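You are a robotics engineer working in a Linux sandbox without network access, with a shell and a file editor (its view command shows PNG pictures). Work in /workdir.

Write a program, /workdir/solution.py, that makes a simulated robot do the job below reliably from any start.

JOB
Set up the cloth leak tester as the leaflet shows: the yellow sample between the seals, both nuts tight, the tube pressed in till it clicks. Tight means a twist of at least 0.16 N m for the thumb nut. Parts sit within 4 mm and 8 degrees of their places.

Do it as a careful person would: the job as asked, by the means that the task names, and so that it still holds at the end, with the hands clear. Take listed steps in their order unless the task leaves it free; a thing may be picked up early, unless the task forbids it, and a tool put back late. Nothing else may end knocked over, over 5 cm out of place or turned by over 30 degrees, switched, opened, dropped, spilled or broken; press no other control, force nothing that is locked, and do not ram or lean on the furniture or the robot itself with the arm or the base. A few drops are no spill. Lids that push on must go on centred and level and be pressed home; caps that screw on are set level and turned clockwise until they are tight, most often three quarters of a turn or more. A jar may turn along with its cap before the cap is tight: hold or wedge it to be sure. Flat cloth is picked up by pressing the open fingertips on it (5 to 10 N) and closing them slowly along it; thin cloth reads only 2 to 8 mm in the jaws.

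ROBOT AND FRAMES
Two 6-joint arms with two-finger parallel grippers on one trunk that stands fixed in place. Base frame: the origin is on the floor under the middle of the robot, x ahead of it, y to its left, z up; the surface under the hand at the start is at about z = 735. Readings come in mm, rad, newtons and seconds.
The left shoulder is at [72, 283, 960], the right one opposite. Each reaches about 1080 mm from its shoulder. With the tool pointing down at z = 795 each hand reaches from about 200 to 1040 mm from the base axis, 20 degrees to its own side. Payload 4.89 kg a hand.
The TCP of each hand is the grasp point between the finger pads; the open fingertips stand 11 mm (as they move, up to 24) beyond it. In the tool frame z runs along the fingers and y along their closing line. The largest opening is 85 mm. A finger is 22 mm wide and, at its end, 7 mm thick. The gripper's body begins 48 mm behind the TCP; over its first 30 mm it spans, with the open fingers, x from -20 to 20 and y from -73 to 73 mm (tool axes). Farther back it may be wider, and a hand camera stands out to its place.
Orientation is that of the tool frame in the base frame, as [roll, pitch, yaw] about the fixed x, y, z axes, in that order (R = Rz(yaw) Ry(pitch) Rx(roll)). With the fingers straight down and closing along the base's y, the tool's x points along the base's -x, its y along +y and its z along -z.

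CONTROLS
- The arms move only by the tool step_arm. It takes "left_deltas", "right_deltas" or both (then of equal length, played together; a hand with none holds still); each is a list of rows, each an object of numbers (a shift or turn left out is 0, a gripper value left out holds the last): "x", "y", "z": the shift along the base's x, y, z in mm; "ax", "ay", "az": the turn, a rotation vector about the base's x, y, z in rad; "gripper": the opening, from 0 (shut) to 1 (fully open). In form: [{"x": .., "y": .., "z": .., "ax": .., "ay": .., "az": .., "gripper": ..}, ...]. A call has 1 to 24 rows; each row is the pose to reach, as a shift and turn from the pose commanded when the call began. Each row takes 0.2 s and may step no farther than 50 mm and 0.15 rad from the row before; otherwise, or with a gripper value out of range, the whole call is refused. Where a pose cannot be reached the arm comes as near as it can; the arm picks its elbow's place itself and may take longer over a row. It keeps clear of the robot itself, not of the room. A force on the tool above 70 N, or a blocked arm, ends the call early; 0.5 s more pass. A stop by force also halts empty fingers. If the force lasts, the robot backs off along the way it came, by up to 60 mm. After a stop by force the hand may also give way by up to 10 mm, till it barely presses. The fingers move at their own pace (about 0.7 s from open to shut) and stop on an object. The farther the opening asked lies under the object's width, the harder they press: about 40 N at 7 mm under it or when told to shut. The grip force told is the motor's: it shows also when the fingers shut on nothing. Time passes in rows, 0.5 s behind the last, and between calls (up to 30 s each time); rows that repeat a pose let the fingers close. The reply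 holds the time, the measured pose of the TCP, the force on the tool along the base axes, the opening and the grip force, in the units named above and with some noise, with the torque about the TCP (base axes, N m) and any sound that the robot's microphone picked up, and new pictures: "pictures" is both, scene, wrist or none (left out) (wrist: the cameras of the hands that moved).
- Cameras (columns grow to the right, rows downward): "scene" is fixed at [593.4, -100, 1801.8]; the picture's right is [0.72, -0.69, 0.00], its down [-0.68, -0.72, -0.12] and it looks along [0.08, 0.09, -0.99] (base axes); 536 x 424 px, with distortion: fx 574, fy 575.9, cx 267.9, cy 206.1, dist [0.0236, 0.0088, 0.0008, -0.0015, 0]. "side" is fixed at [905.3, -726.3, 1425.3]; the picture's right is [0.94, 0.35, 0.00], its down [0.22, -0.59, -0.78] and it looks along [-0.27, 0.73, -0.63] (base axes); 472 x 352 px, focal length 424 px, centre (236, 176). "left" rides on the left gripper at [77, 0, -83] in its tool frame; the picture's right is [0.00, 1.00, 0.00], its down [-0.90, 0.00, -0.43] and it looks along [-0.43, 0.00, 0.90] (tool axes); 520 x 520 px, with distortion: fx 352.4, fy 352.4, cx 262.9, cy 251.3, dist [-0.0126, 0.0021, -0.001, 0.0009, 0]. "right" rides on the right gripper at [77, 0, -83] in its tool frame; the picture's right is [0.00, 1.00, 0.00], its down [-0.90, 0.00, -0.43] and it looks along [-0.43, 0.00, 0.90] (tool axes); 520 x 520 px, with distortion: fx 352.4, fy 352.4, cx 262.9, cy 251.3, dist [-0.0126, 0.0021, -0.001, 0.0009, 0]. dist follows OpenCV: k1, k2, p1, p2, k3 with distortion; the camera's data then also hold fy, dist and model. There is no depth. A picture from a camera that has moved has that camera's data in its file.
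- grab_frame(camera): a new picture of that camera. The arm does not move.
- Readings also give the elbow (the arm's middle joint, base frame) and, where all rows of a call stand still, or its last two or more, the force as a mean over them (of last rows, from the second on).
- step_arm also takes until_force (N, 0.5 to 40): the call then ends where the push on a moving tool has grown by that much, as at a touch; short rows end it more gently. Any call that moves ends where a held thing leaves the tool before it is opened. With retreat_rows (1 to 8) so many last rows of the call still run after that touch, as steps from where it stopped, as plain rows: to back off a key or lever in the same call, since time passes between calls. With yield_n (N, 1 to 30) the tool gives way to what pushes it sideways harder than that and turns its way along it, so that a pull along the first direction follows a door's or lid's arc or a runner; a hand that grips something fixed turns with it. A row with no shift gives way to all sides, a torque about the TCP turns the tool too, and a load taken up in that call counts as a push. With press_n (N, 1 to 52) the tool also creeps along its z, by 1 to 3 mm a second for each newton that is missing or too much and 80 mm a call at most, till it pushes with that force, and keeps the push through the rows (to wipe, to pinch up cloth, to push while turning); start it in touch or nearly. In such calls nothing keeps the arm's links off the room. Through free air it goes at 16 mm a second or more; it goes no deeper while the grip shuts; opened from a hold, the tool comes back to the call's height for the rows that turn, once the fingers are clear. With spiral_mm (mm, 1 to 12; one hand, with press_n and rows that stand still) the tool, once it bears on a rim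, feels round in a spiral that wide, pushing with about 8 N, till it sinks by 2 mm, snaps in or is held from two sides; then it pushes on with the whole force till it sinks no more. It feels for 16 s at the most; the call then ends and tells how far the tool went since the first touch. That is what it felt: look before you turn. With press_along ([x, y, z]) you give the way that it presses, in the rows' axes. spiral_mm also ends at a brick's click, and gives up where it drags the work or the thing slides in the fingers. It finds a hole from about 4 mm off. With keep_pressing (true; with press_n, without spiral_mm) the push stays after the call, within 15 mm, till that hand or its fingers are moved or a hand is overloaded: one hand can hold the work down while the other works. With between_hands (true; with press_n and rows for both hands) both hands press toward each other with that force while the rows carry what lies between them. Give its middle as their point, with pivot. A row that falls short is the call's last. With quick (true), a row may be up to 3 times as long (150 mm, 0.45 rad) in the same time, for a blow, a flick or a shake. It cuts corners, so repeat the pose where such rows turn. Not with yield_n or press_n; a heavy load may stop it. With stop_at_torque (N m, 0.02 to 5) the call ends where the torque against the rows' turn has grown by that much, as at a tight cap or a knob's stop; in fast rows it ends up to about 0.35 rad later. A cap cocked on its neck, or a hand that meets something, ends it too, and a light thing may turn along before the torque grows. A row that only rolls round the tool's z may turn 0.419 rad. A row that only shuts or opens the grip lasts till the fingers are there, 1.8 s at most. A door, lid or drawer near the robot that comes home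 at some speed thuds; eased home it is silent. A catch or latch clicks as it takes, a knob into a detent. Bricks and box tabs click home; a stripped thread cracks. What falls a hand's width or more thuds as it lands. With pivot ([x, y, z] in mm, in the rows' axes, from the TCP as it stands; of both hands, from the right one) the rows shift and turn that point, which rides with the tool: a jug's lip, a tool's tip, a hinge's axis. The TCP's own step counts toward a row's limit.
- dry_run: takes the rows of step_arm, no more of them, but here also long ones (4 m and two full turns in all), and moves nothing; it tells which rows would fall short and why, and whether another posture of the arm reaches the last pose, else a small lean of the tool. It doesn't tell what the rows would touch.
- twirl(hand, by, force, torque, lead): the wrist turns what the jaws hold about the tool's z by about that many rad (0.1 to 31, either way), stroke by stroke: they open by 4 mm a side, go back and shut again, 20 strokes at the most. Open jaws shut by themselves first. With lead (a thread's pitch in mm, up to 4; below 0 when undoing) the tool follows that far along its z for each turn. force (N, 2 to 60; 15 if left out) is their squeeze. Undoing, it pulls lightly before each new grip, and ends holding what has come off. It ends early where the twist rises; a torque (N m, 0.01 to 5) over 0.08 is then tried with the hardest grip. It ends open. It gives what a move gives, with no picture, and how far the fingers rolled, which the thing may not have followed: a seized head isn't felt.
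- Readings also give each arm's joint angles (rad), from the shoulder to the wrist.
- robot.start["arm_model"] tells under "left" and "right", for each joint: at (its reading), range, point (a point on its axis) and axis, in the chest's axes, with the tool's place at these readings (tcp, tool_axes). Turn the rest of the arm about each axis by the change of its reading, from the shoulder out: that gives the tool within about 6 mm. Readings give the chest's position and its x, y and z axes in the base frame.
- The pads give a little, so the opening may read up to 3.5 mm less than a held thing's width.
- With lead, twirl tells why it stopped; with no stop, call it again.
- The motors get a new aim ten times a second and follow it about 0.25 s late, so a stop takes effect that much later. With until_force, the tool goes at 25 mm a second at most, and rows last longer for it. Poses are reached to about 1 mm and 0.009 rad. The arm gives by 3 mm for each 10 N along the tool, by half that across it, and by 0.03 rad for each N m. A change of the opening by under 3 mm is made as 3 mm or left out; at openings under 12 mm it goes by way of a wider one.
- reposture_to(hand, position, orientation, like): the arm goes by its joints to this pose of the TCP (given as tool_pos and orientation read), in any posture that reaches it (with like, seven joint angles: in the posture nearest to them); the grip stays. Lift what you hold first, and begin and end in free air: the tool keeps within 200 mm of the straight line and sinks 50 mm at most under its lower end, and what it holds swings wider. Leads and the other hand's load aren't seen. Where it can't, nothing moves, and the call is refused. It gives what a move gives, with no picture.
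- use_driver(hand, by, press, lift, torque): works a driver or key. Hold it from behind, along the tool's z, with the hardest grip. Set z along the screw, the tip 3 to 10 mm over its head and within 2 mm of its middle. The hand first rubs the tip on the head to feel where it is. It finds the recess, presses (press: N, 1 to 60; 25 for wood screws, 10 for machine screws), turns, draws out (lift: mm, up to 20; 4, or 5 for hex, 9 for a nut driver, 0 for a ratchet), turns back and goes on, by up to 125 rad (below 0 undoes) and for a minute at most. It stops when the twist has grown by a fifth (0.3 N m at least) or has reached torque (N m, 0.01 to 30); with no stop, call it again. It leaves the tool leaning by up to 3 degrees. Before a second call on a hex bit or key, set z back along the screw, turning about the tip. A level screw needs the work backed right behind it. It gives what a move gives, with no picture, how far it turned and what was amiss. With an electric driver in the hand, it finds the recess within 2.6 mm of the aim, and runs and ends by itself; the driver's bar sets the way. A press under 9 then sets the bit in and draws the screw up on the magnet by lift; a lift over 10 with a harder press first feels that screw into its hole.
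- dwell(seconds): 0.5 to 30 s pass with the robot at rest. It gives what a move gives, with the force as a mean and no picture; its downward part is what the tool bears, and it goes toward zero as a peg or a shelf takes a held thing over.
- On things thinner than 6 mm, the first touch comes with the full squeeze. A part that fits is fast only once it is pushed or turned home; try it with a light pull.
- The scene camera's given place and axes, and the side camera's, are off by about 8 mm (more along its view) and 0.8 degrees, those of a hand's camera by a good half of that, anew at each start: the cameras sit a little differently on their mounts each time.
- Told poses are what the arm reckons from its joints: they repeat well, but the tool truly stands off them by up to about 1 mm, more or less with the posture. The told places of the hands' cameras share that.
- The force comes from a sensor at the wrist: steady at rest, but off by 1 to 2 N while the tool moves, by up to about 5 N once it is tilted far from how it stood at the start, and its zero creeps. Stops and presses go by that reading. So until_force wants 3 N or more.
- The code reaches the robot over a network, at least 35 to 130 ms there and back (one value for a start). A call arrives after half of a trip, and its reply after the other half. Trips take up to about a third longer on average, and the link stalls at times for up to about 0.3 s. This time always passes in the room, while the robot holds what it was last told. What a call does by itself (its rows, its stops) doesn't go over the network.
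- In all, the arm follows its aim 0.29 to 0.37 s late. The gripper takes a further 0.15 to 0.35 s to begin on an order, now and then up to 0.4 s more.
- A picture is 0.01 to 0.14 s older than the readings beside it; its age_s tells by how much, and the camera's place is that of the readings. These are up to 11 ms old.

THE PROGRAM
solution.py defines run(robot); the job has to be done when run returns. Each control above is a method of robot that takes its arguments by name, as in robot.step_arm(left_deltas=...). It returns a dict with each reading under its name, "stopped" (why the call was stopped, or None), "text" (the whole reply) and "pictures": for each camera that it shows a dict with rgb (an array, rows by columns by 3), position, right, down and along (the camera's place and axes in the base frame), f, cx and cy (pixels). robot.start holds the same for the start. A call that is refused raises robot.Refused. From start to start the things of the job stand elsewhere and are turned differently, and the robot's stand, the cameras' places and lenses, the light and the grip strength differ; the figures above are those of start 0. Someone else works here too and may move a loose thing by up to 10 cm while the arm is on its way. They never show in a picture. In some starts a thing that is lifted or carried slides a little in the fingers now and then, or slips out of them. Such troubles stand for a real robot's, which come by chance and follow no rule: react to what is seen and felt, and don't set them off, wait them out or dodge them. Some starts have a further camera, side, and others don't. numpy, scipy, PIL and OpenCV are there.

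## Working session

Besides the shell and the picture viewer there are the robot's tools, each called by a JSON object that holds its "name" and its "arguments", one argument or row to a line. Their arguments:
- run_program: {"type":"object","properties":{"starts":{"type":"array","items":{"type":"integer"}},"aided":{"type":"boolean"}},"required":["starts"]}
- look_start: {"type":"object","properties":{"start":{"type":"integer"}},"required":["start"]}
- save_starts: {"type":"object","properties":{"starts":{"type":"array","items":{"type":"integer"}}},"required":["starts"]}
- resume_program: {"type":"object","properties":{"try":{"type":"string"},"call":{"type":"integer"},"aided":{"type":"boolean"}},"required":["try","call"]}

Start 0 reads:
t: 0.0
left_tool_pos: [685.9, 339.7, 1059.2]
left_orientation: [-3.14, 0.001, -3.141]
left_wrist_force: [0.3, 0.1, 0.1]
left_wrist_torque: [-0.02, 0.05, 0.0]
left_width: 85.1
left_grasp_force: 0.1
left_joint angles: [-0.087, 0.311, 0.0, 1.424, 1.735, 1.569, -0.087]
left_elbow: [190.0, 424.0, 1364.9]
right_tool_pos: [667.2, -268.1, 1030.0]
right_orientation: [-3.141, 0.002, 3.14]
right_wrist_force: [0.0, 0.2, 0.2]
right_wrist_torque: [-0.03, 0.01, 0.0]
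right_width: 85.1
right_grasp_force: 0.0
right_joint angles: [0.03, 0.312, 0.0, 1.497, 1.81, 1.571, 0.03]
right_elbow: [190.1, -408.8, 1364.8]
chest position: [-0.1, -0.1, 959.9]
chest axes: [[1.0, 0.0, 0.0], [0.0, 1.0, 0.0], [0.0, 0.0, 1.0]]
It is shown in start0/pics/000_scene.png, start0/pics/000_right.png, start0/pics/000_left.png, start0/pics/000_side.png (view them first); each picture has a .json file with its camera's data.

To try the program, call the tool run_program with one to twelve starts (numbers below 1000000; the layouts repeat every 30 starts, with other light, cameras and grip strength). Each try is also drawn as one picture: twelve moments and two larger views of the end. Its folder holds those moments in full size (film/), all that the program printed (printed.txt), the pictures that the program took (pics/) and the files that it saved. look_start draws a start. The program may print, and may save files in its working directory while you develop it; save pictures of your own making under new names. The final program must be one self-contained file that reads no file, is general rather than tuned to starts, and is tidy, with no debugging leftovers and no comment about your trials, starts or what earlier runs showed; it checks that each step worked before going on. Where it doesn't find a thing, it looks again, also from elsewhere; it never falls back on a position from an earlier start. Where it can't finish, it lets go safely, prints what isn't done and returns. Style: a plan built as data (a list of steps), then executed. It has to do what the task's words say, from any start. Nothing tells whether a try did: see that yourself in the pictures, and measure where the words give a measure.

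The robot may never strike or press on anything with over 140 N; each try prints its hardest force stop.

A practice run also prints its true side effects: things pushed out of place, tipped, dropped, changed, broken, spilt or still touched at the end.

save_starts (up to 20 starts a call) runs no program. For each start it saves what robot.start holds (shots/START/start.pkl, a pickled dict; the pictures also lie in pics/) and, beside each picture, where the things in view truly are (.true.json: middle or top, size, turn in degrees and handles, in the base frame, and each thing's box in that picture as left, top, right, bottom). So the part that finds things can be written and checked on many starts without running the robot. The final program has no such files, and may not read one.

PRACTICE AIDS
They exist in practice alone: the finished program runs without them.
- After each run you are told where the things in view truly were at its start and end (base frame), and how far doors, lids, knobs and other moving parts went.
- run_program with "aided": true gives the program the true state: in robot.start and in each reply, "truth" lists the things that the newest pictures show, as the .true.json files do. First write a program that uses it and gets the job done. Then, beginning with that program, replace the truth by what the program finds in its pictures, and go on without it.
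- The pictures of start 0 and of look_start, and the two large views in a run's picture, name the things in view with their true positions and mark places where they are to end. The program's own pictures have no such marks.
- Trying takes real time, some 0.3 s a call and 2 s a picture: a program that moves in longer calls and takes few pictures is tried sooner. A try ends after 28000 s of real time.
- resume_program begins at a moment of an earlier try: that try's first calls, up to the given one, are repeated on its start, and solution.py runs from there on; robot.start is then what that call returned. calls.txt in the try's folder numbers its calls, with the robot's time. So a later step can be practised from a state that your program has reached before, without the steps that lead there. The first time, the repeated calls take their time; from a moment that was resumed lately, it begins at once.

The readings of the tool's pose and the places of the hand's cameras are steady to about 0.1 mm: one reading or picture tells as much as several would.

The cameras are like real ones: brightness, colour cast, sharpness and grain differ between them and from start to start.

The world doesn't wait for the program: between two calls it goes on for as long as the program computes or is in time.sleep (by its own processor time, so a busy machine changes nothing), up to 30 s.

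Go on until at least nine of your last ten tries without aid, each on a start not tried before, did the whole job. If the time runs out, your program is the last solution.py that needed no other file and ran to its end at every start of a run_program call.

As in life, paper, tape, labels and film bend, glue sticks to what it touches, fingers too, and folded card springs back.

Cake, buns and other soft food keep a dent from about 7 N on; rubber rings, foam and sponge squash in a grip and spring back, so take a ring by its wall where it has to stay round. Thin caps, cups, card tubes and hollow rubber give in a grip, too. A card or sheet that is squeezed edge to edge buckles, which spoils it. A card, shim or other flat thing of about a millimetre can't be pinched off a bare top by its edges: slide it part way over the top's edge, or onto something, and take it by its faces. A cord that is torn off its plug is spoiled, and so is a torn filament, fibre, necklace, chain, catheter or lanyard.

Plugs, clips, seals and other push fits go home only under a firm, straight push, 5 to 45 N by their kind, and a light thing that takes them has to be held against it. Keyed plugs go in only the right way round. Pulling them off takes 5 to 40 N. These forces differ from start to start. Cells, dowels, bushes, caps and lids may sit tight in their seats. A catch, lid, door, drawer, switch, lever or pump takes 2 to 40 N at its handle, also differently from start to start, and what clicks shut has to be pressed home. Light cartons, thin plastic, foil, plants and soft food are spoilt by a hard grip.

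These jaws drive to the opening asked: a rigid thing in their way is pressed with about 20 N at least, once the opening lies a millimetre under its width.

```bash
cd /workdir; ls -laR . | head -60; for f in start0/pics/*.json; do echo $f; cat $f; echo; done; nproc; python3 -c "import sys; print(sys.version)"
```

```text
.:
total 16
drwxr-xr-x  4 agent agent 4096 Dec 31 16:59 .
drwxr-xr-x 22 root  root  4096 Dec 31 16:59 ..
drwxr-xr-x  2 agent agent 4096 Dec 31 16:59 pics
drwxr-xr-x  3 agent agent 4096 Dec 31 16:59 start0

./pics:
total 8
drwxr-xr-x 2 agent agent 4096 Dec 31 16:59 .
drwxr-xr-x 4 agent agent 4096 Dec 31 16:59 ..

./start0:
total 12
drwxr-xr-x 3 agent agent 4096 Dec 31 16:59 .
drwxr-xr-x 4 agent agent 4096 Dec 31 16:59 ..
drwxr-xr-x 2 agent agent 4096 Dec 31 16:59 pics

./start0/pics:
total 1388
drwxr-xr-x 2 agent agent   4096 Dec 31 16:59 .
drwxr-xr-x 3 agent agent   4096 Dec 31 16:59 ..
-rw-r--r-- 1 agent agent    267 Jan  1  1970 000_left.json
-rw-r--r-- 1 agent agent 357697 Jan  1  1970 000_left.png
-rw-r--r-- 1 agent agent    271 Jan  1  1970 000_right.json
-rw-r--r-- 1 agent agent 413364 Jan  1  1970 000_right.png
-rw-r--r-- 1 agent agent    273 Jan  1  1970 000_scene.json
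-rw-r--r-- 1 agent agent 326691 Jan  1  1970 000_scene.png
-rw-r--r-- 1 agent agent    195 Jan  1  1970 000_side.json
-rw-r--r-- 1 agent agent 294353 Jan  1  1970 000_side.png
start0/pics/000_left.json
{"position": [609.3, 340.2, 1141.4], "right": [0.0008, 1.0, -0.0017], "down": [0.9024, 0.0, 0.431], "along": [0.431, -0.0018, -0.9024], "f": 352.4, "cx": 262.9, "cy": 251.3, "fy": 352.4, "dist": [-0.0126, 0.0021, -0.001, 0.0009, 0], "model": "radial", "age_s": 0.114}
start0/pics/000_right.json
{"position": [590.8, -267.4, 1112.7], "right": [0.0016, 1.0, -0.0008], "down": [0.9024, -0.0011, 0.431], "along": [0.431, -0.0014, -0.9024], "f": 352.4, "cx": 262.9, "cy": 251.3, "fy": 352.4, "dist": [-0.0126, 0.0021, -0.001, 0.0009, 0], "model": "radial", "age_s": 0.11}
start0/pics/000_scene.json
{"position": [593.4, -100.0, 1801.8], "right": [0.7249, -0.6889, 0.0], "down": [-0.6841, -0.7198, -0.118], "along": [0.0813, 0.0855, -0.993], "f": 574.0, "cx": 267.9, "cy": 206.1, "fy": 575.9, "dist": [0.0236, 0.0088, 0.0008, -0.0015, 0], "model": "radial", "age_s": 0.109}
start0/pics/000_side.json
{"position": [905.3, -726.3, 1425.3], "right": [0.9378, 0.3472, 0.0], "down": [0.2175, -0.5874, -0.7795], "along": [-0.2707, 0.731, -0.6263], "f": 424.1, "cx": 236.0, "cy": 176.0, "age_s": 0.118}
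2
3.13.15 (main, Aug  5 2026, 12:25:43) [GCC 15.3.0]
```

View /workdir/start0/pics/000_scene.png

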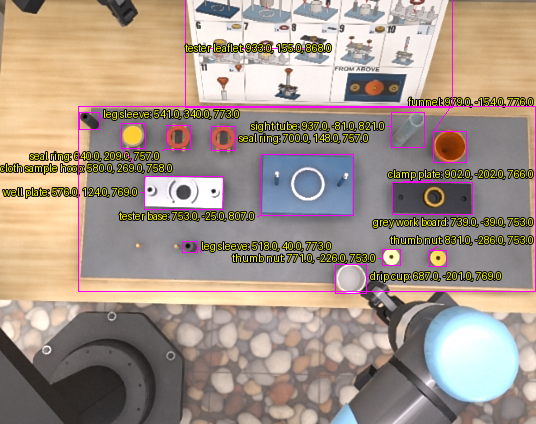

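View /workdir/start0/pics/000_right.png

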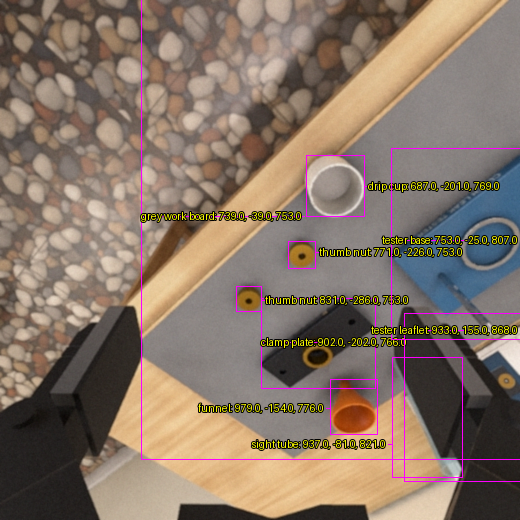

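View /workdir/start0/pics/000_left.png

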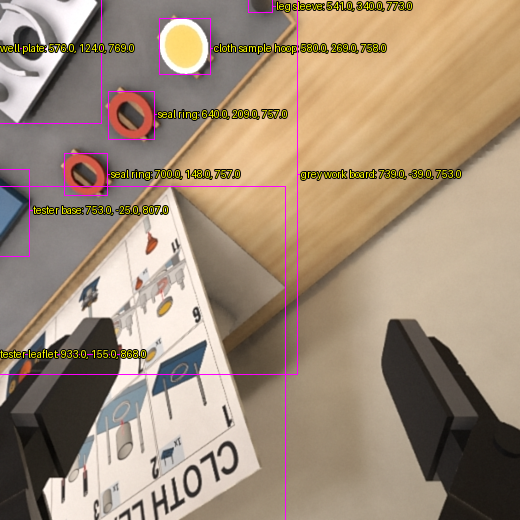

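View /workdir/start0/pics/000_side.png

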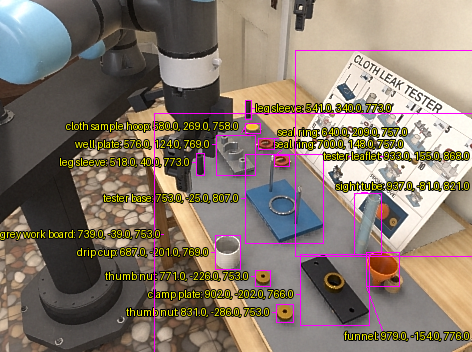

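{"name": "save_starts", "arguments": {
  "starts": [0,1,2,3,4,5,6,7,8,9,10,11,12,13,14,15,16,17,18,19]
}}

```text
shots/0: start.pkl, pics/000_scene.true.json, pics/000_right.true.json, pics/000_left.true.json, pics/000_side.true.json
shots/1: start.pkl, pics/000_scene.true.json, pics/000_right.true.json, pics/000_left.true.json, pics/000_side.true.json
shots/2: start.pkl, pics/000_scene.true.json, pics/000_right.true.json, pics/000_left.true.json, pics/000_side.true.json
shots/3: start.pkl, pics/000_scene.true.json, pics/000_right.true.json, pics/000_left.true.json, pics/000_side.true.json
shots/4: start.pkl, pics/000_scene.true.json, pics/000_right.true.json, pics/000_left.true.json, pics/000_side.true.json
shots/5: start.pkl, pics/000_scene.true.json, pics/000_right.true.json, pics/000_left.true.json, pics/000_side.true.json
shots/6: start.pkl, pics/000_scene.true.json, pics/000_right.true.json, pics/000_left.true.json, pics/000_side.true.json
shots/7: start.pkl, pics/000_scene.true.json, pics/000_right.true.json, pics/000_left.true.json, pics/000_side.true.json
shots/8: start.pkl, pics/000_scene.true.json, pics/000_right.true.json, pics/000_left.true.json, pics/000_side.true.json
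shots/9: start.pkl, pics/000_scene.true.json, pics/000_right.true.json, pics/000_left.true.json, pics/000_side.true.json
shots/10: start.pkl, pics/000_scene.true.json, pics/000_right.true.json, pics/000_left.true.json, pics/000_side.true.json
shots/11: start.pkl, pics/000_scene.true.json, pics/000_right.true.json, pics/000_left.true.json, pics/000_side.true.json
shots/12: start.pkl, pics/000_scene.true.json, pics/000_right.true.json, pics/000_left.true.json, pics/000_side.true.json
shots/13: start.pkl, pics/000_scene.true.json, pics/000_right.true.json, pics/000_left.true.json, pics/000_side.true.json
shots/14: start.pkl, pics/000_scene.true.json, pics/000_right.true.json, pics/000_left.true.json, pics/000_side.true.json
shots/15: start.pkl, pics/000_scene.true.json, pics/000_right.true.json, pics/000_left.true.json, pics/000_side.true.json
shots/16: start.pkl, pics/000_scene.true.json, pics/000_right.true.json, pics/000_left.true.json, pics/000_side.true.json
shots/17: start.pkl, pics/000_scene.true.json, pics/000_right.true.json, pics/000_left.true.json, pics/000_side.true.json
shots/18: start.pkl, pics/000_scene.true.json, pics/000_right.true.json, pics/000_left.true.json, pics/000_side.true.json
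shots/19: start.pkl, pics/000_scene.true.json, pics/000_right.true.json, pics/000_left.true.json, pics/000_side.true.json
```

```bash
cd /workdir; ls -la shots/0 shots/0/pics; cat shots/0/pics/000_scene.true.json; echo; python3 -c "
import pickle
s=pickle.load(open('shots/0/start.pkl','rb'))
for k,v in s.items():
    if k=='pictures':
        for c,p in v.items():
            print(c,{a:(b if a!='rgb' else b.shape) for a,b in p.items()})
    else: print(k,':',v)
"
```

```text
shots/0:
total 2756
drwxr-xr-x  3 agent agent    4096 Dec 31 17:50 .
drwxr-xr-x 22 agent agent    4096 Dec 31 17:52 ..
drwxr-xr-x  2 agent agent    4096 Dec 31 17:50 pics
-rw-r--r--  1 agent agent 2807980 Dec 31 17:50 start.pkl

shots/0/pics:
total 1392
drwxr-xr-x 2 agent agent   4096 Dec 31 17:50 .
drwxr-xr-x 3 agent agent   4096 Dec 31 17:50 ..
-rw-r--r-- 1 agent agent    267 Jan  1  1970 000_left.json
-rw-r--r-- 1 agent agent 357313 Jan  1  1970 000_left.png
-rw-r--r-- 1 agent agent   2372 Jan  1  1970 000_left.true.json
-rw-r--r-- 1 agent agent    271 Jan  1  1970 000_right.json
-rw-r--r-- 1 agent agent 414951 Jan  1  1970 000_right.png
-rw-r--r-- 1 agent agent   2408 Jan  1  1970 000_right.true.json
-rw-r--r-- 1 agent agent    273 Jan  1  1970 000_scene.json
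-rw-r--r-- 1 agent agent 313430 Jan  1  1970 000_scene.png
-rw-r--r-- 1 agent agent   2579 Jan  1  1970 000_scene.true.json
-rw-r--r-- 1 agent agent    195 Jan  1  1970 000_side.json
-rw-r--r-- 1 agent agent 287323 Jan  1  1970 000_side.png
-rw-r--r-- 1 agent agent   2581 Jan  1  1970 000_side.true.json
{"time_s": 0.0, "things": [{"name": "drip cup", "centre": [687.0, -201.0, 769.0], "size": [51.0, 50.0, 45.0], "yaw": -49.0, "tilt": 0, "foot_top_z": [746.0, 791.0], "box": [335, 264, 366, 293]}, {"name": "leg sleeve", "centre": [541.0, 340.0, 773.0], "size": [19.0, 19.0, 55.0], "yaw": 136.0, "tilt": 0, "foot_top_z": [746.0, 801.0], "box": [79, 112, 99, 129]}, {"name": "leg sleeve", "centre": [518.0, 40.0, 773.0], "size": [19.0, 19.0, 55.0], "yaw": 30.0, "tilt": 0, "foot_top_z": [746.0, 801.0], "box": [182, 241, 197, 252]}, {"name": "well plate", "centre": [576.0, 124.0, 769.0], "size": [144.0, 56.0, 30.0], "yaw": -45.0, "tilt": 0, "foot_top_z": [754.0, 784.0], "box": [144, 176, 223, 209]}, {"name": "seal ring", "centre": [700.0, 148.0, 757.0], "size": [44.0, 44.0, 6.0], "yaw": -45.0, "tilt": 0, "foot_top_z": [754.0, 760.0], "box": [211, 126, 235, 150]}, {"name": "seal ring", "centre": [640.0, 209.0, 757.0], "size": [44.0, 44.0, 6.0], "yaw": -45.0, "tilt": 0, "foot_top_z": [754.0, 760.0], "box": [166, 125, 190, 149]}, {"name": "cloth sample hoop", "centre": [580.0, 269.0, 758.0], "size": [44.0, 44.0, 9.0], "yaw": -45.0, "tilt": 0, "foot_top_z": [754.0, 763.0], "box": [121, 123, 145, 148]}, {"name": "clamp plate", "centre": [902.0, -202.0, 766.0], "size": [144.0, 56.0, 24.0], "yaw": -45.0, "tilt": 0, "foot_top_z": [754.0, 778.0], "box": [392, 182, 472, 214]}, {"name": "funnel", "centre": [979.0, -154.0, 776.0], "size": [56.0, 56.0, 60.0], "yaw": 134.0, "tilt": 0, "foot_top_z":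 [746.0, 806.0], "box": [433, 131, 466, 162]}, {"name": "thumb nut", "centre": [771.0, -226.0, 753.0], "size": [29.0, 29.0, 15.0], "yaw": 158.0, "tilt": 0, "foot_top_z": [746.0, 761.0], "box": [382, 249, 400, 265]}, {"name": "thumb nut", "centre": [831.0, -286.0, 753.0], "size": [29.0, 29.0, 15.0], "yaw": -45.0, "tilt": 0, "foot_top_z": [746.0, 761.0], "box": [429, 250, 446, 266]}, {"name": "sight tube", "centre": [937.0, -81.0, 821.0], "size": [25.0, 25.0, 150.0], "yaw": -45.0, "tilt": 0, "foot_top_z": [746.0, 896.0], "box": [391, 112, 424, 147]}, {"name": "tester base", "centre": [753.0, -25.0, 807.0], "size": [170.0, 110.0, 123.0], "yaw": -45.0, "tilt": 0, "foot_top_z": [746.0, 869.0], "box": [261, 154, 353, 215]}, {"name": "grey work board", "centre": [739.0, -39.0, 753.0], "size": [840.0, 330.0, 36.0], "yaw": -45.0, "tilt": 0, "foot_top_z": [735.0, 771.0], "box": [78, 106, 535, 291]}, {"name": "tester leaflet", "centre": [933.0, 155.0, 868.0], "size": [420.0, 193.0, 265.0], "yaw": -45.0, "tilt": 0, "foot_top_z": [735.0, 1000.0], "box": [185, -13, 452, 107]}]}
stopped : None
text : t: 0.0
left_tool_pos: [685.9, 339.7, 1059.2]
left_orientation: [-3.14, 0.001, -3.141]
left_wrist_force: [0.3, 0.1, 0.1]
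left_wrist_torque: [-0.02, 0.05, 0.0]
left_width: 85.1
left_grasp_force: 0.1
left_joint angles: [-0.087, 0.311, 0.0, 1.424, 1.735, 1.569, -0.087]
left_elbow: [190.0, 424.0, 1364.9]
right_tool_pos: [667.2, -268.1, 1030.0]
right_orientation: [-3.141, 0.002, 3.14]
right_wrist_force: [0.0, 0.2, 0.2]
right_wrist_torque: [-0.03, 0.01, 0.0]
right_width: 85.1
right_grasp_force: 0.0
right_joint angles: [0.03, 0.312, 0.0, 1.497, 1.81, 1.571, 0.03]
right_elbow: [190.1, -408.8, 1364.8]
chest position: [-0.1, -0.1, 959.9]
chest axes: [[1.0, 0.0, 0.0], [0.0, 1.0, 0.0], [0.0, 0.0, 1.0]]
t : 0.0
left_tool_pos : [685.9, 339.7, 1059.2]
left_orientation : [-3.14, 0.001, -3.141]
left_wrist_force : [0.3, 0.1, 0.1]
left_wrist_torque : [-0.02, 0.05, 0.0]
left_width : 85.1
left_grasp_force : 0.1
left_joint angles : [-0.087, 0.311, 0.0, 1.424, 1.735, 1.569, -0.087]
left_elbow : [190.0, 424.0, 1364.9]
right_tool_pos : [667.2, -268.1, 1030.0]
right_orientation : [-3.141, 0.002, 3.14]
right_wrist_force : [0.0, 0.2, 0.2]
right_wrist_torque : [-0.03, 0.01, 0.0]
right_width : 85.1
right_grasp_force : 0.0
right_joint angles : [0.03, 0.312, 0.0, 1.497, 1.81, 1.571, 0.03]
right_elbow : [190.1, -408.8, 1364.8]
chest position : [-0.1, -0.1, 959.9]
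chest axes : [[1.0, 0.0, 0.0], [0.0, 1.0, 0.0], [0.0, 0.0, 1.0]]
scene {'position': array([ 593.4, -100. , 1801.8]), 'right': array([ 0.7249, -0.6889,  0.    ]), 'down': array([-0.6841, -0.7198, -0.118 ]), 'along': array([ 0.0813,  0.0855, -0.993 ]), 'f': 574.0, 'cx': 267.9, 'cy': 206.1, 'fy': 575.9, 'dist': array([ 0.0236,  0.0088,  0.0008, -0.0015,  0.    ]), 'model': 'radial', 'age_s': 0.109, 'rgb': (424, 536, 3)}
right {'position': array([ 590.8, -267.4, 1112.7]), 'right': array([ 1.6e-03,  1.0e+00, -8.0e-04]), 'down': array([ 0.9024, -0.0011,  0.431 ]), 'along': array([ 0.431 , -0.0014, -0.9024]), 'f': 352.4, 'cx': 262.9, 'cy': 251.3, 'fy': 352.4, 'dist': array([-0.0126,  0.0021, -0.001 ,  0.0009,  0.    ]), 'model': 'radial', 'age_s': 0.11, 'rgb': (520, 520, 3)}
left {'position': array([ 609.3,  340.2, 1141.4]), 'right': array([ 8.0e-04,  1.0e+00, -1.7e-03]), 'down': array([0.9024, 0.    , 0.431 ]), 'along': array([ 0.431 , -0.0018, -0.9024]), 'f': 352.4, 'cx': 262.9, 'cy': 251.3, 'fy': 352.4, 'dist': array([-0.0126,  0.0021, -0.001 ,  0.0009,  0.    ]), 'model': 'radial', 'age_s': 0.114, 'rgb': (520, 520, 3)}
side {'position': array([ 905.3, -726.3, 1425.3]), 'right': array([0.9378, 0.3472, 0.    ]), 'down': array([ 0.2175, -0.5874, -0.7795]), 'along': array([-0.2707,  0.731 , -0.6263]), 'f': 424.1, 'cx': 236.0, 'cy': 176.0, 'age_s': 0.118, 'rgb': (352, 472, 3)}
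arm_model : {'left': {'at': [-0.08674, 0.30997, 0.00017, 1.42384, 1.73468, 1.5694, -0.08709], 'range': [[-2.96706, 2.96706], [-1.65806, 1.95477], [0.0, 0.0], [0.03491, 2.86234], [-1.15192, 4.76475], [-2.96706, 2.96706], [-3.05433, 3.05433]], 'point': [[60.0, 420.0, 0.0], [72.0, 282.5, 0.0], [72.0, 282.5, 0.0], [189.7, 424.2, 404.8], [575.1, 457.7, 341.1], [586.1, 331.2, 341.1], [685.8, 339.8, 241.2]], 'axis': [[0.0, 0.0, -1.0], [-0.0866, 0.9962, 0.0], [0.0, 0.0, 0.0], [-0.0866, 0.9962, 0.0], [0.0866, -0.9962, 0.0], [0.9962, 0.0866, 0.0008], [-0.001, 0.0013, 1.0]], 'slides': [False, False, False, False, False, False, False], 'tcp': [685.9, 339.6, 99.2], 'tool_axes': [[-1.0, 0.0004, -0.001], [0.0004, 1.0, -0.0013], [0.001, -0.0013, -1.0]]}, 'right': {'at': [0.0295, 0.31189, 0.0, 1.49714, 1.81008, 1.57149, 0.03037], 'range': [[-2.96706, 2.96706], [-1.65806, 1.95477], [0.0, 0.0], [0.03491, 2.86234], [-1.15192, 4.76475], [-2.96706, 2.96706], [-3.05433, 3.05433]], 'point': [[60.0, -420.0, 0.0], [55.9, -282.1, 0.0], [55.9, -282.1, 0.0], [190.1, -409.2, 404.5], [570.9, -397.9, 312.0], [567.2, -271.0, 312.0], [667.2, -268.1, 212.1]], 'axis': [[0.0, 0.0, 1.0], [-0.0295, 0.9996, 0.0], [0.0, 0.0, 0.0], [-0.0295, 0.9996, 0.0], [0.0295, -0.9996, 0.0], [-0.9996, -0.0295, -0.001], [0.001, -0.0007, -1.0]], 'slides': [False, False, False, False, False, False, False], 'tcp': [667.4, -268.2, 70.0], 'tool_axes': [[-1.0, 0.001, -0.001], [0.001, 1.0, -0.0007], [0.001, -0.0007, -1.0]]}}
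```

{"name": "save_starts", "arguments": {
  "starts": [20,21,22,23,24,25,26,27,28,29]
}}

```text
shots/20: start.pkl, pics/000_scene.true.json, pics/000_right.true.json, pics/000_left.true.json, pics/000_side.true.json
shots/21: start.pkl, pics/000_scene.true.json, pics/000_right.true.json, pics/000_left.true.json, pics/000_side.true.json
shots/22: start.pkl, pics/000_scene.true.json, pics/000_right.true.json, pics/000_left.true.json, pics/000_side.true.json
shots/23: start.pkl, pics/000_scene.true.json, pics/000_right.true.json, pics/000_left.true.json, pics/000_side.true.json
shots/24: start.pkl, pics/000_scene.true.json, pics/000_right.true.json, pics/000_left.true.json, pics/000_side.true.json
shots/25: start.pkl, pics/000_scene.true.json, pics/000_right.true.json, pics/000_left.true.json, pics/000_side.true.json
shots/26: start.pkl, pics/000_scene.true.json, pics/000_right.true.json, pics/000_left.true.json, pics/000_side.true.json
shots/27: start.pkl, pics/000_scene.true.json, pics/000_right.true.json, pics/000_left.true.json, pics/000_side.true.json
shots/28: start.pkl, pics/000_scene.true.json, pics/000_right.true.json, pics/000_left.true.json, pics/000_side.true.json
shots/29: start.pkl, pics/000_scene.true.json, pics/000_right.true.json, pics/000_left.true.json, pics/000_side.true.json
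```

```bash
cd /workdir; mkdir -p v; cat > overview.py <<'E'
import pickle, json, numpy as np, cv2, glob
from PIL import Image
ims=[]
for i in range(30):
    s=pickle.load(open(f'shots/{i}/start.pkl','rb'))
    p=s['pictures']
    th={}
    for f in glob.glob(f'shots/{i}/pics/*.true.json'):
        for t in json.load(open(f))['things']:
            th[(t['name'],tuple(t['centre']))]=t
    b=[t for t in th.values() if t['name']=='tester base'][0]
    w=[t for t in th.values() if t['name']=='grey work board'][0]
    print(i,list(p.keys()),p['scene']['rgb'].shape,p['scene']['position'],p['scene']['f'],p['left']['rgb'].shape,p['left']['f'],'base',b['centre'],b['yaw'],'board',w['centre'],w['yaw'],w['foot_top_z'],len(th), s['left_tool_pos'],s['right_tool_pos'])
    im=cv2.resize(p['scene']['rgb'],(536,424))
    im=im.copy(); cv2.putText(im,str(i),(5,25),0,1,(255,0,0),2)
    ims.append(im)
for k in range(3):
    sub=ims[k*12:(k+1)*12]
    while len(sub)<12: sub.append(np.zeros_like(ims[0]))
    Image.fromarray(np.vstack([np.hstack(sub[r*3:r*3+3]) for r in range(4)])).save(f'v/scenes{k}.png')
E
python3 overview.py
```

```text
0 ['scene', 'right', 'left', 'side'] (424, 536, 3) [ 593.4 -100.  1801.8] 574.0 (520, 520, 3) 352.4 base [753.0, -25.0, 807.0] -45.0 board [739.0, -39.0, 753.0] -45.0 [735.0, 771.0] 15 [685.9, 339.7, 1059.2] [667.2, -268.1, 1030.0]
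Traceback (most recent call last):
  File "/workdir/overview.py", line 11, in <module>
    b=[t for t in th.values() if t['name']=='tester base'][0]
      ~~~~~~~~~~~~~~~~~~~~~~~~~~~~~~~~~~~~~~~~~~~~~~~~~~~~^^^
IndexError: list index out of range
```

```bash
cd /workdir; ls shots/1/pics; cat shots/1/pics/000_scene.true.json
```

```text
000_left.json
000_left.png
000_left.true.json
000_right.json
000_right.png
000_right.true.json
000_scene.json
000_scene.png
000_scene.true.json
000_side.json
000_side.png
000_side.true.json
{"time_s": 0.0, "things": [{"name": "drip cup", "centre": [574.0, -559.0, 769.0], "size": [51.0, 50.0, 45.0], "yaw": -138.0, "tilt": 0, "foot_top_z": [746.0, 791.0], "box": [176, 199, 202, 223]}, {"name": "leg sleeve", "centre": [651.0, -210.0, 744.0], "size": [19.0, 19.0, 55.0], "yaw": 94.0, "tilt": 90, "foot_top_z": [731.0, 756.0], "box": [183, 367, 211, 385]}, {"name": "leg sleeve", "centre": [500.0, -346.0, 773.0], "size": [19.0, 19.0, 55.0], "yaw": 26.0, "tilt": 0, "foot_top_z": [746.0, 801.0], "box": [241, 290, 251, 300]}, {"name": "well plate", "centre": [445.0, -320.0, 769.0], "size": [144.0, 56.0, 30.0], "yaw": -90.0, "tilt": 0, "foot_top_z": [754.0, 784.0], "box": [253, 264, 295, 335]}, {"name": "seal ring", "centre": [550.0, -390.0, 757.0], "size": [44.0, 44.0, 6.0], "yaw": -90.0, "tilt": 0, "foot_top_z": [754.0, 760.0], "box": [210, 271, 230, 292]}, {"name": "seal ring", "centre": [550.0, -305.0, 757.0], "size": [44.0, 44.0, 6.0], "yaw": -90.0, "tilt": 0, "foot_top_z": [754.0, 760.0], "box": [220, 310, 240, 330]}, {"name": "cloth sample hoop", "centre": [550.0, -220.0, 758.0], "size": [44.0, 44.0, 9.0], "yaw": -90.0, "tilt": 0, "foot_top_z": [754.0, 763.0], "box": [230, 348, 251, 369]}, {"name": "clamp plate", "centre": [445.0, -780.0, 766.0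], "size": [144.0, 56.0, 24.0], "yaw": -90.0, "tilt": 0, "foot_top_z": [754.0, 778.0], "box": [200, 77, 239, 140]}, {"name": "funnel", "centre": [533.0, -896.0, 776.0], "size": [56.0, 56.0, 60.0], "yaw": 103.0, "tilt": 0, "foot_top_z": [746.0, 806.0], "box": [155, 53, 180, 78]}, {"name": "thumb nut", "centre": [335.0, -720.0, 753.0], "size": [29.0, 29.0, 15.0], "yaw": -90.0, "tilt": 0, "foot_top_z": [746.0, 761.0], "box": [265, 113, 278, 126]}, {"name": "thumb nut", "centre": [320.0, -791.0, 753.0], "size": [29.0, 29.0, 15.0], "yaw": 46.0, "tilt": 0, "foot_top_z": [746.0, 761.0], "box": [263, 84, 275, 97]}, {"name": "sight tube", "centre": [555.0, -720.0, 821.0], "size": [25.0, 25.0, 150.0], "yaw": -90.0, "tilt": 0, "foot_top_z": [746.0, 896.0], "box": [163, 119, 187, 151]}, {"name": "door lever", "centre": [872.0, 261.0, 1021.0], "handles": [[794.0, 292.0, 1022.0]], "moves": "turns", "axis": [-1.0, 0.0, 0.0], "pivot": [852.0, 222.0, 1020.0], "now": -0.0, "shut_open": [0.0, 40.0]}]}
```

View /workdir/shots/1/pics/000_scene.png

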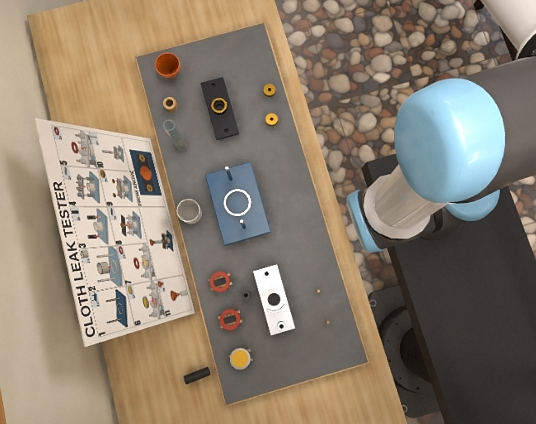

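```bash
cd /workdir; cat > overview.py <<'E'
import pickle, json, numpy as np, cv2, glob
from PIL import Image
ims=[]
for i in range(30):
    s=pickle.load(open(f'shots/{i}/start.pkl','rb'))
    p=s['pictures']
    th={}
    for f in glob.glob(f'shots/{i}/pics/*.true.json'):
        for t in json.load(open(f))['things']:
            th[(t['name'],tuple(t.get('centre',[])))]=t
    w=[t for t in th.values() if t['name']=='well plate'][0]
    c=[t for t in th.values() if t['name']=='clamp plate'][0]
    print(i,list(p.keys()),p['scene']['rgb'].shape,p['scene']['position'],p['scene']['f'],p['left']['rgb'].shape,p['left']['f'],'well',w['centre'],w['yaw'],'clamp',c['centre'],c['yaw'],len(th), s['left_tool_pos'],s['right_tool_pos'])
    im=cv2.resize(p['scene']['rgb'],(536,424))
    im=im.copy(); cv2.putText(im,str(i),(5,25),0,1,(255,0,0),2)
    ims.append(im)
for k in range(4):
    sub=ims[k*9:(k+1)*9]
    while len(sub)<9: sub.append(np.zeros_like(ims[0]))
    Image.fromarray(np.vstack([np.hstack(sub[r*3:r*3+3]) for r in range(3)])).save(f'v/scenes{k}.png')
E
python3 overview.py
```

```text
0 ['scene', 'right', 'left', 'side'] (424, 536, 3) [ 593.4 -100.  1801.8] 574.0 (520, 520, 3) 352.4 well [576.0, 124.0, 769.0] -45.0 clamp [902.0, -202.0, 766.0] -45.0 15 [685.9, 339.7, 1059.2] [667.2, -268.1, 1030.0]
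1 ['scene', 'right', 'left', 'side'] (424, 536, 3) [ 444.9 -345.4 1859.9] 487.6 (520, 520, 3) 352.4 well [445.0, -320.0, 769.0] -90.0 clamp [445.0, -780.0, 766.0] -90.0 13 [560.4, -19.6, 1025.5] [208.3, -911.6, 1020.0]
2 ['scene', 'right', 'left', 'side'] (424, 536, 3) [ 600.  -282.6 1762.5] 487.2 (520, 520, 3) 352.4 well [647.0, 53.0, 769.0] -45.0 clamp [972.0, -272.0, 766.0] -45.0 14 [634.5, 225.4, 994.5] [506.2, -323.5, 1018.2]
3 ['scene', 'right', 'left', 'side'] (424, 536, 3) [ 411.     4.  1723.3] 505.6 (520, 520, 3) 352.4 well [647.0, 124.0, 769.0] -45.0 clamp [972.0, -202.0, 766.0] -45.0 12 [612.6, 232.5, 1096.6] [673.0, -331.6, 1093.5]
4 ['scene', 'right', 'left', 'side'] (424, 536, 3) [ 201.9 -124.2 1762.6] 472.0 (520, 520, 3) 352.4 well [495.0, 130.0, 769.0] -90.0 clamp [495.0, -330.0, 766.0] -90.0 15 [591.0, 198.2, 1053.3] [633.7, -227.3, 1001.3]
5 ['scene', 'right', 'left', 'side'] (424, 536, 3) [ 628.7 -419.1 1748.4] 432.4 (520, 520, 3) 352.4 well [647.0, 53.0, 769.0] -45.0 clamp [972.0, -272.0, 766.0] -45.0 14 [540.8, 148.0, 1045.1] [587.4, -279.3, 1033.9]
6 ['scene', 'right', 'left', 'side'] (424, 536, 3) [ 514.  -717.8 1821.2] 367.8 (520, 520, 3) 352.4 well [495.0, -270.0, 769.0] -90.0 clamp [495.0, -730.0, 766.0] -90.0 15 [560.1, -14.0, 1054.1] [466.3, -479.8, 1044.8]
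7 ['scene', 'right', 'left', 'side'] (424, 536, 3) [ 861.1 -561.3 1741.3] 393.0 (520, 520, 3) 352.4 well [647.0, -18.0, 769.0] -45.0 clamp [972.0, -343.0, 766.0] -45.0 14 [551.3, 101.7, 1097.6] [664.6, -342.7, 1072.7]
8 ['scene', 'right', 'left', 'side'] (424, 536, 3) [ 197.2 -229.2 1822.6] 432.8 (520, 520, 3) 352.4 well [495.0, -270.0, 769.0] -90.0 clamp [495.0, -730.0, 766.0] -90.0 14 [468.2, -74.7, 1045.0] [314.8, -786.2, 1019.5]
9 ['scene', 'right', 'left', 'side'] (424, 536, 3) [ 756.5 -559.9 1787.2] 444.4 (520, 520, 3) 352.4 well [647.0, -18.0, 769.0] -45.0 clamp [972.0, -343.0, 766.0] -45.0 12 [552.7, 93.6, 1023.8] [501.7, -356.5, 1042.7]
10 ['scene', 'right', 'left', 'side'] (424, 536, 3) [ 677.  -418.7 1825.6] 424.9 (520, 520, 3) 352.4 well [612.0, 18.0, 769.0] -45.0 clamp [937.0, -308.0, 766.0] -45.0 14 [612.0, 291.1, 1078.8] [639.5, -334.6, 1077.1]
11 ['scene', 'right', 'left', 'side'] (424, 536, 3) [ 557.7 -566.9 1881. ] 514.1 (520, 520, 3) 352.4 well [445.0, -320.0, 769.0] -90.0 clamp [445.0, -780.0, 766.0] -90.0 12 [560.0, -1.0, 1073.6] [208.0, -912.2, 1077.0]
12 ['scene', 'right', 'left', 'side'] (424, 536, 3) [ 719.5 -353.3 1811.8] 445.2 (520, 520, 3) 352.4 well [682.0, 18.0, 769.0] -45.0 clamp [1008.0, -308.0, 766.0] -45.0 14 [628.4, 183.7, 1028.9] [540.6, -254.6, 1041.5]
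13 ['scene', 'right', 'left', 'side'] (424, 536, 3) [ 740.3 -514.1 1795.5] 441.7 (520, 520, 3) 352.4 well [612.0, 18.0, 769.0] -45.0 clamp [937.0, -308.0, 766.0] -45.0 14 [545.2, 130.5, 1002.3] [528.3, -283.2, 1054.7]
14 ['scene', 'right', 'left', 'side'] (424, 536, 3) [ 484.9 -117.5 1788.1] 529.9 (520, 520, 3) 352.4 well [576.0, 124.0, 769.0] -45.0 clamp [902.0, -202.0, 766.0] -45.0 15 [581.1, 294.8, 1037.9] [530.4, -179.2, 1056.6]
15 ['scene', 'right', 'left', 'side'] (424, 536, 3) [  25.8 -413.  2180.3] 574.0 (520, 520, 3) 352.4 well [445.0, -320.0, 769.0] -90.0 clamp [445.0, -780.0, 766.0] -90.0 12 [466.5, -85.9, 1041.0] [208.1, -918.7, 1032.0]
16 ['scene', 'right', 'left', 'side'] (424, 536, 3) [ 199.2 -805.6 1762.6] 456.4 (520, 520, 3) 352.4 well [445.0, -270.0, 769.0] -90.0 clamp [445.0, -730.0, 766.0] -90.0 12 [466.6, -84.0, 988.9] [208.0, -915.8, 1053.9]
17 ['scene', 'right', 'left', 'side'] (424, 536, 3) [ 116.8 -724.5 1820. ] 513.1 (520, 520, 3) 352.4 well [445.0, -320.0, 769.0] -90.0 clamp [445.0, -780.0, 766.0] -90.0 13 [560.7, -6.9, 1059.1] [208.9, -913.7, 993.7]
18 ['scene', 'right', 'left', 'side'] (424, 536, 3) [ 833.5 -574.8 1797.3] 413.9 (520, 520, 3) 352.4 well [647.0, -18.0, 769.0] -45.0 clamp [972.0, -343.0, 766.0] -45.0 14 [529.5, 183.7, 1078.1] [573.9, -286.6, 1068.9]
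19 ['scene', 'right', 'left', 'side'] (424, 536, 3) [ 477.3 -234.  1785.3] 458.2 (520, 520, 3) 352.4 well [612.0, 88.0, 769.0] -45.0 clamp [937.0, -237.0, 766.0] -45.0 14 [573.1, 208.7, 1026.1] [619.8, -210.7, 990.1]
20 ['scene', 'right', 'left', 'side'] (424, 536, 3) [ 536.8 -395.3 1772.4] 428.0 (520, 520, 3) 352.4 well [612.0, 18.0, 769.0] -45.0 clamp [937.0, -308.0, 766.0] -45.0 14 [550.3, 247.1, 1064.8] [575.5, -262.2, 996.7]
21 ['scene', 'right', 'left', 'side'] (424, 536, 3) [ 215.9 -162.9 1897.9] 388.2 (520, 520, 3) 352.4 well [395.0, 130.0, 769.0] -90.0 clamp [395.0, -330.0, 766.0] -90.0 16 [660.5, 357.8, 1094.8] [541.5, -142.2, 1090.5]
22 ['scene', 'right', 'left', 'side'] (424, 536, 3) [ 360.7 -123.6 1753.1] 536.7 (520, 520, 3) 352.4 well [576.0, 53.0, 769.0] -45.0 clamp [902.0, -272.0, 766.0] -45.0 15 [595.9, 143.4, 991.0] [580.0, -373.4, 1049.2]
23 ['scene', 'right', 'left', 'side'] (424, 536, 3) [ 703.8 -474.6 1804.8] 433.6 (520, 520, 3) 352.4 well [612.0, 18.0, 769.0] -45.0 clamp [937.0, -308.0, 766.0] -45.0 14 [533.5, 172.1, 1037.7] [639.3, -339.5, 1010.7]
24 ['scene', 'right', 'left', 'side'] (424, 536, 3) [ 699.5 -393.  1739.9] 393.2 (520, 520, 3) 352.4 well [576.0, 53.0, 769.0] -45.0 clamp [902.0, -272.0, 766.0] -45.0 14 [517.2, 216.1, 1074.3] [680.0, -331.4, 1043.6]
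25 ['scene', 'right', 'left', 'side'] (424, 536, 3) [ 377.1    3.5 1782.5] 501.6 (520, 520, 3) 352.4 well [612.0, 230.0, 769.0] -45.0 clamp [937.0, -95.0, 766.0] -45.0 13 [590.7, 470.4, 993.2] [542.7, -139.6, 1088.8]
26 ['scene', 'right', 'left', 'side'] (424, 536, 3) [ 264.7 -139.5 1723.5] 525.4 (520, 520, 3) 352.4 well [495.0, -270.0, 769.0] -90.0 clamp [495.0, -730.0, 766.0] -90.0 15 [469.0, -68.0, 1097.2] [498.9, -588.7, 1090.8]
27 ['scene', 'right', 'left', 'side'] (424, 536, 3) [  15.6 -393.  2176.6] 574.0 (520, 520, 3) 352.4 well [495.0, -270.0, 769.0] -90.0 clamp [495.0, -730.0, 766.0] -90.0 14 [560.5, -12.8, 1066.4] [334.0, -510.8, 1070.3]
28 ['scene', 'right', 'left', 'side'] (424, 536, 3) [ 571.6 -268.6 1809.4] 436.1 (520, 520, 3) 352.4 well [612.0, 88.0, 769.0] -45.0 clamp [937.0, -237.0, 766.0] -45.0 14 [515.6, 328.0, 1085.0] [565.0, -228.8, 1016.7]
29 ['scene', 'right', 'left', 'side'] (424, 536, 3) [ 400.5 -223.8 1747.8] 554.2 (520, 520, 3) 352.4 well [647.0, -18.0, 769.0] -45.0 clamp [972.0, -343.0, 766.0] -45.0 12 [544.3, 134.5, 1066.8] [608.4, -448.9, 1098.0]
```

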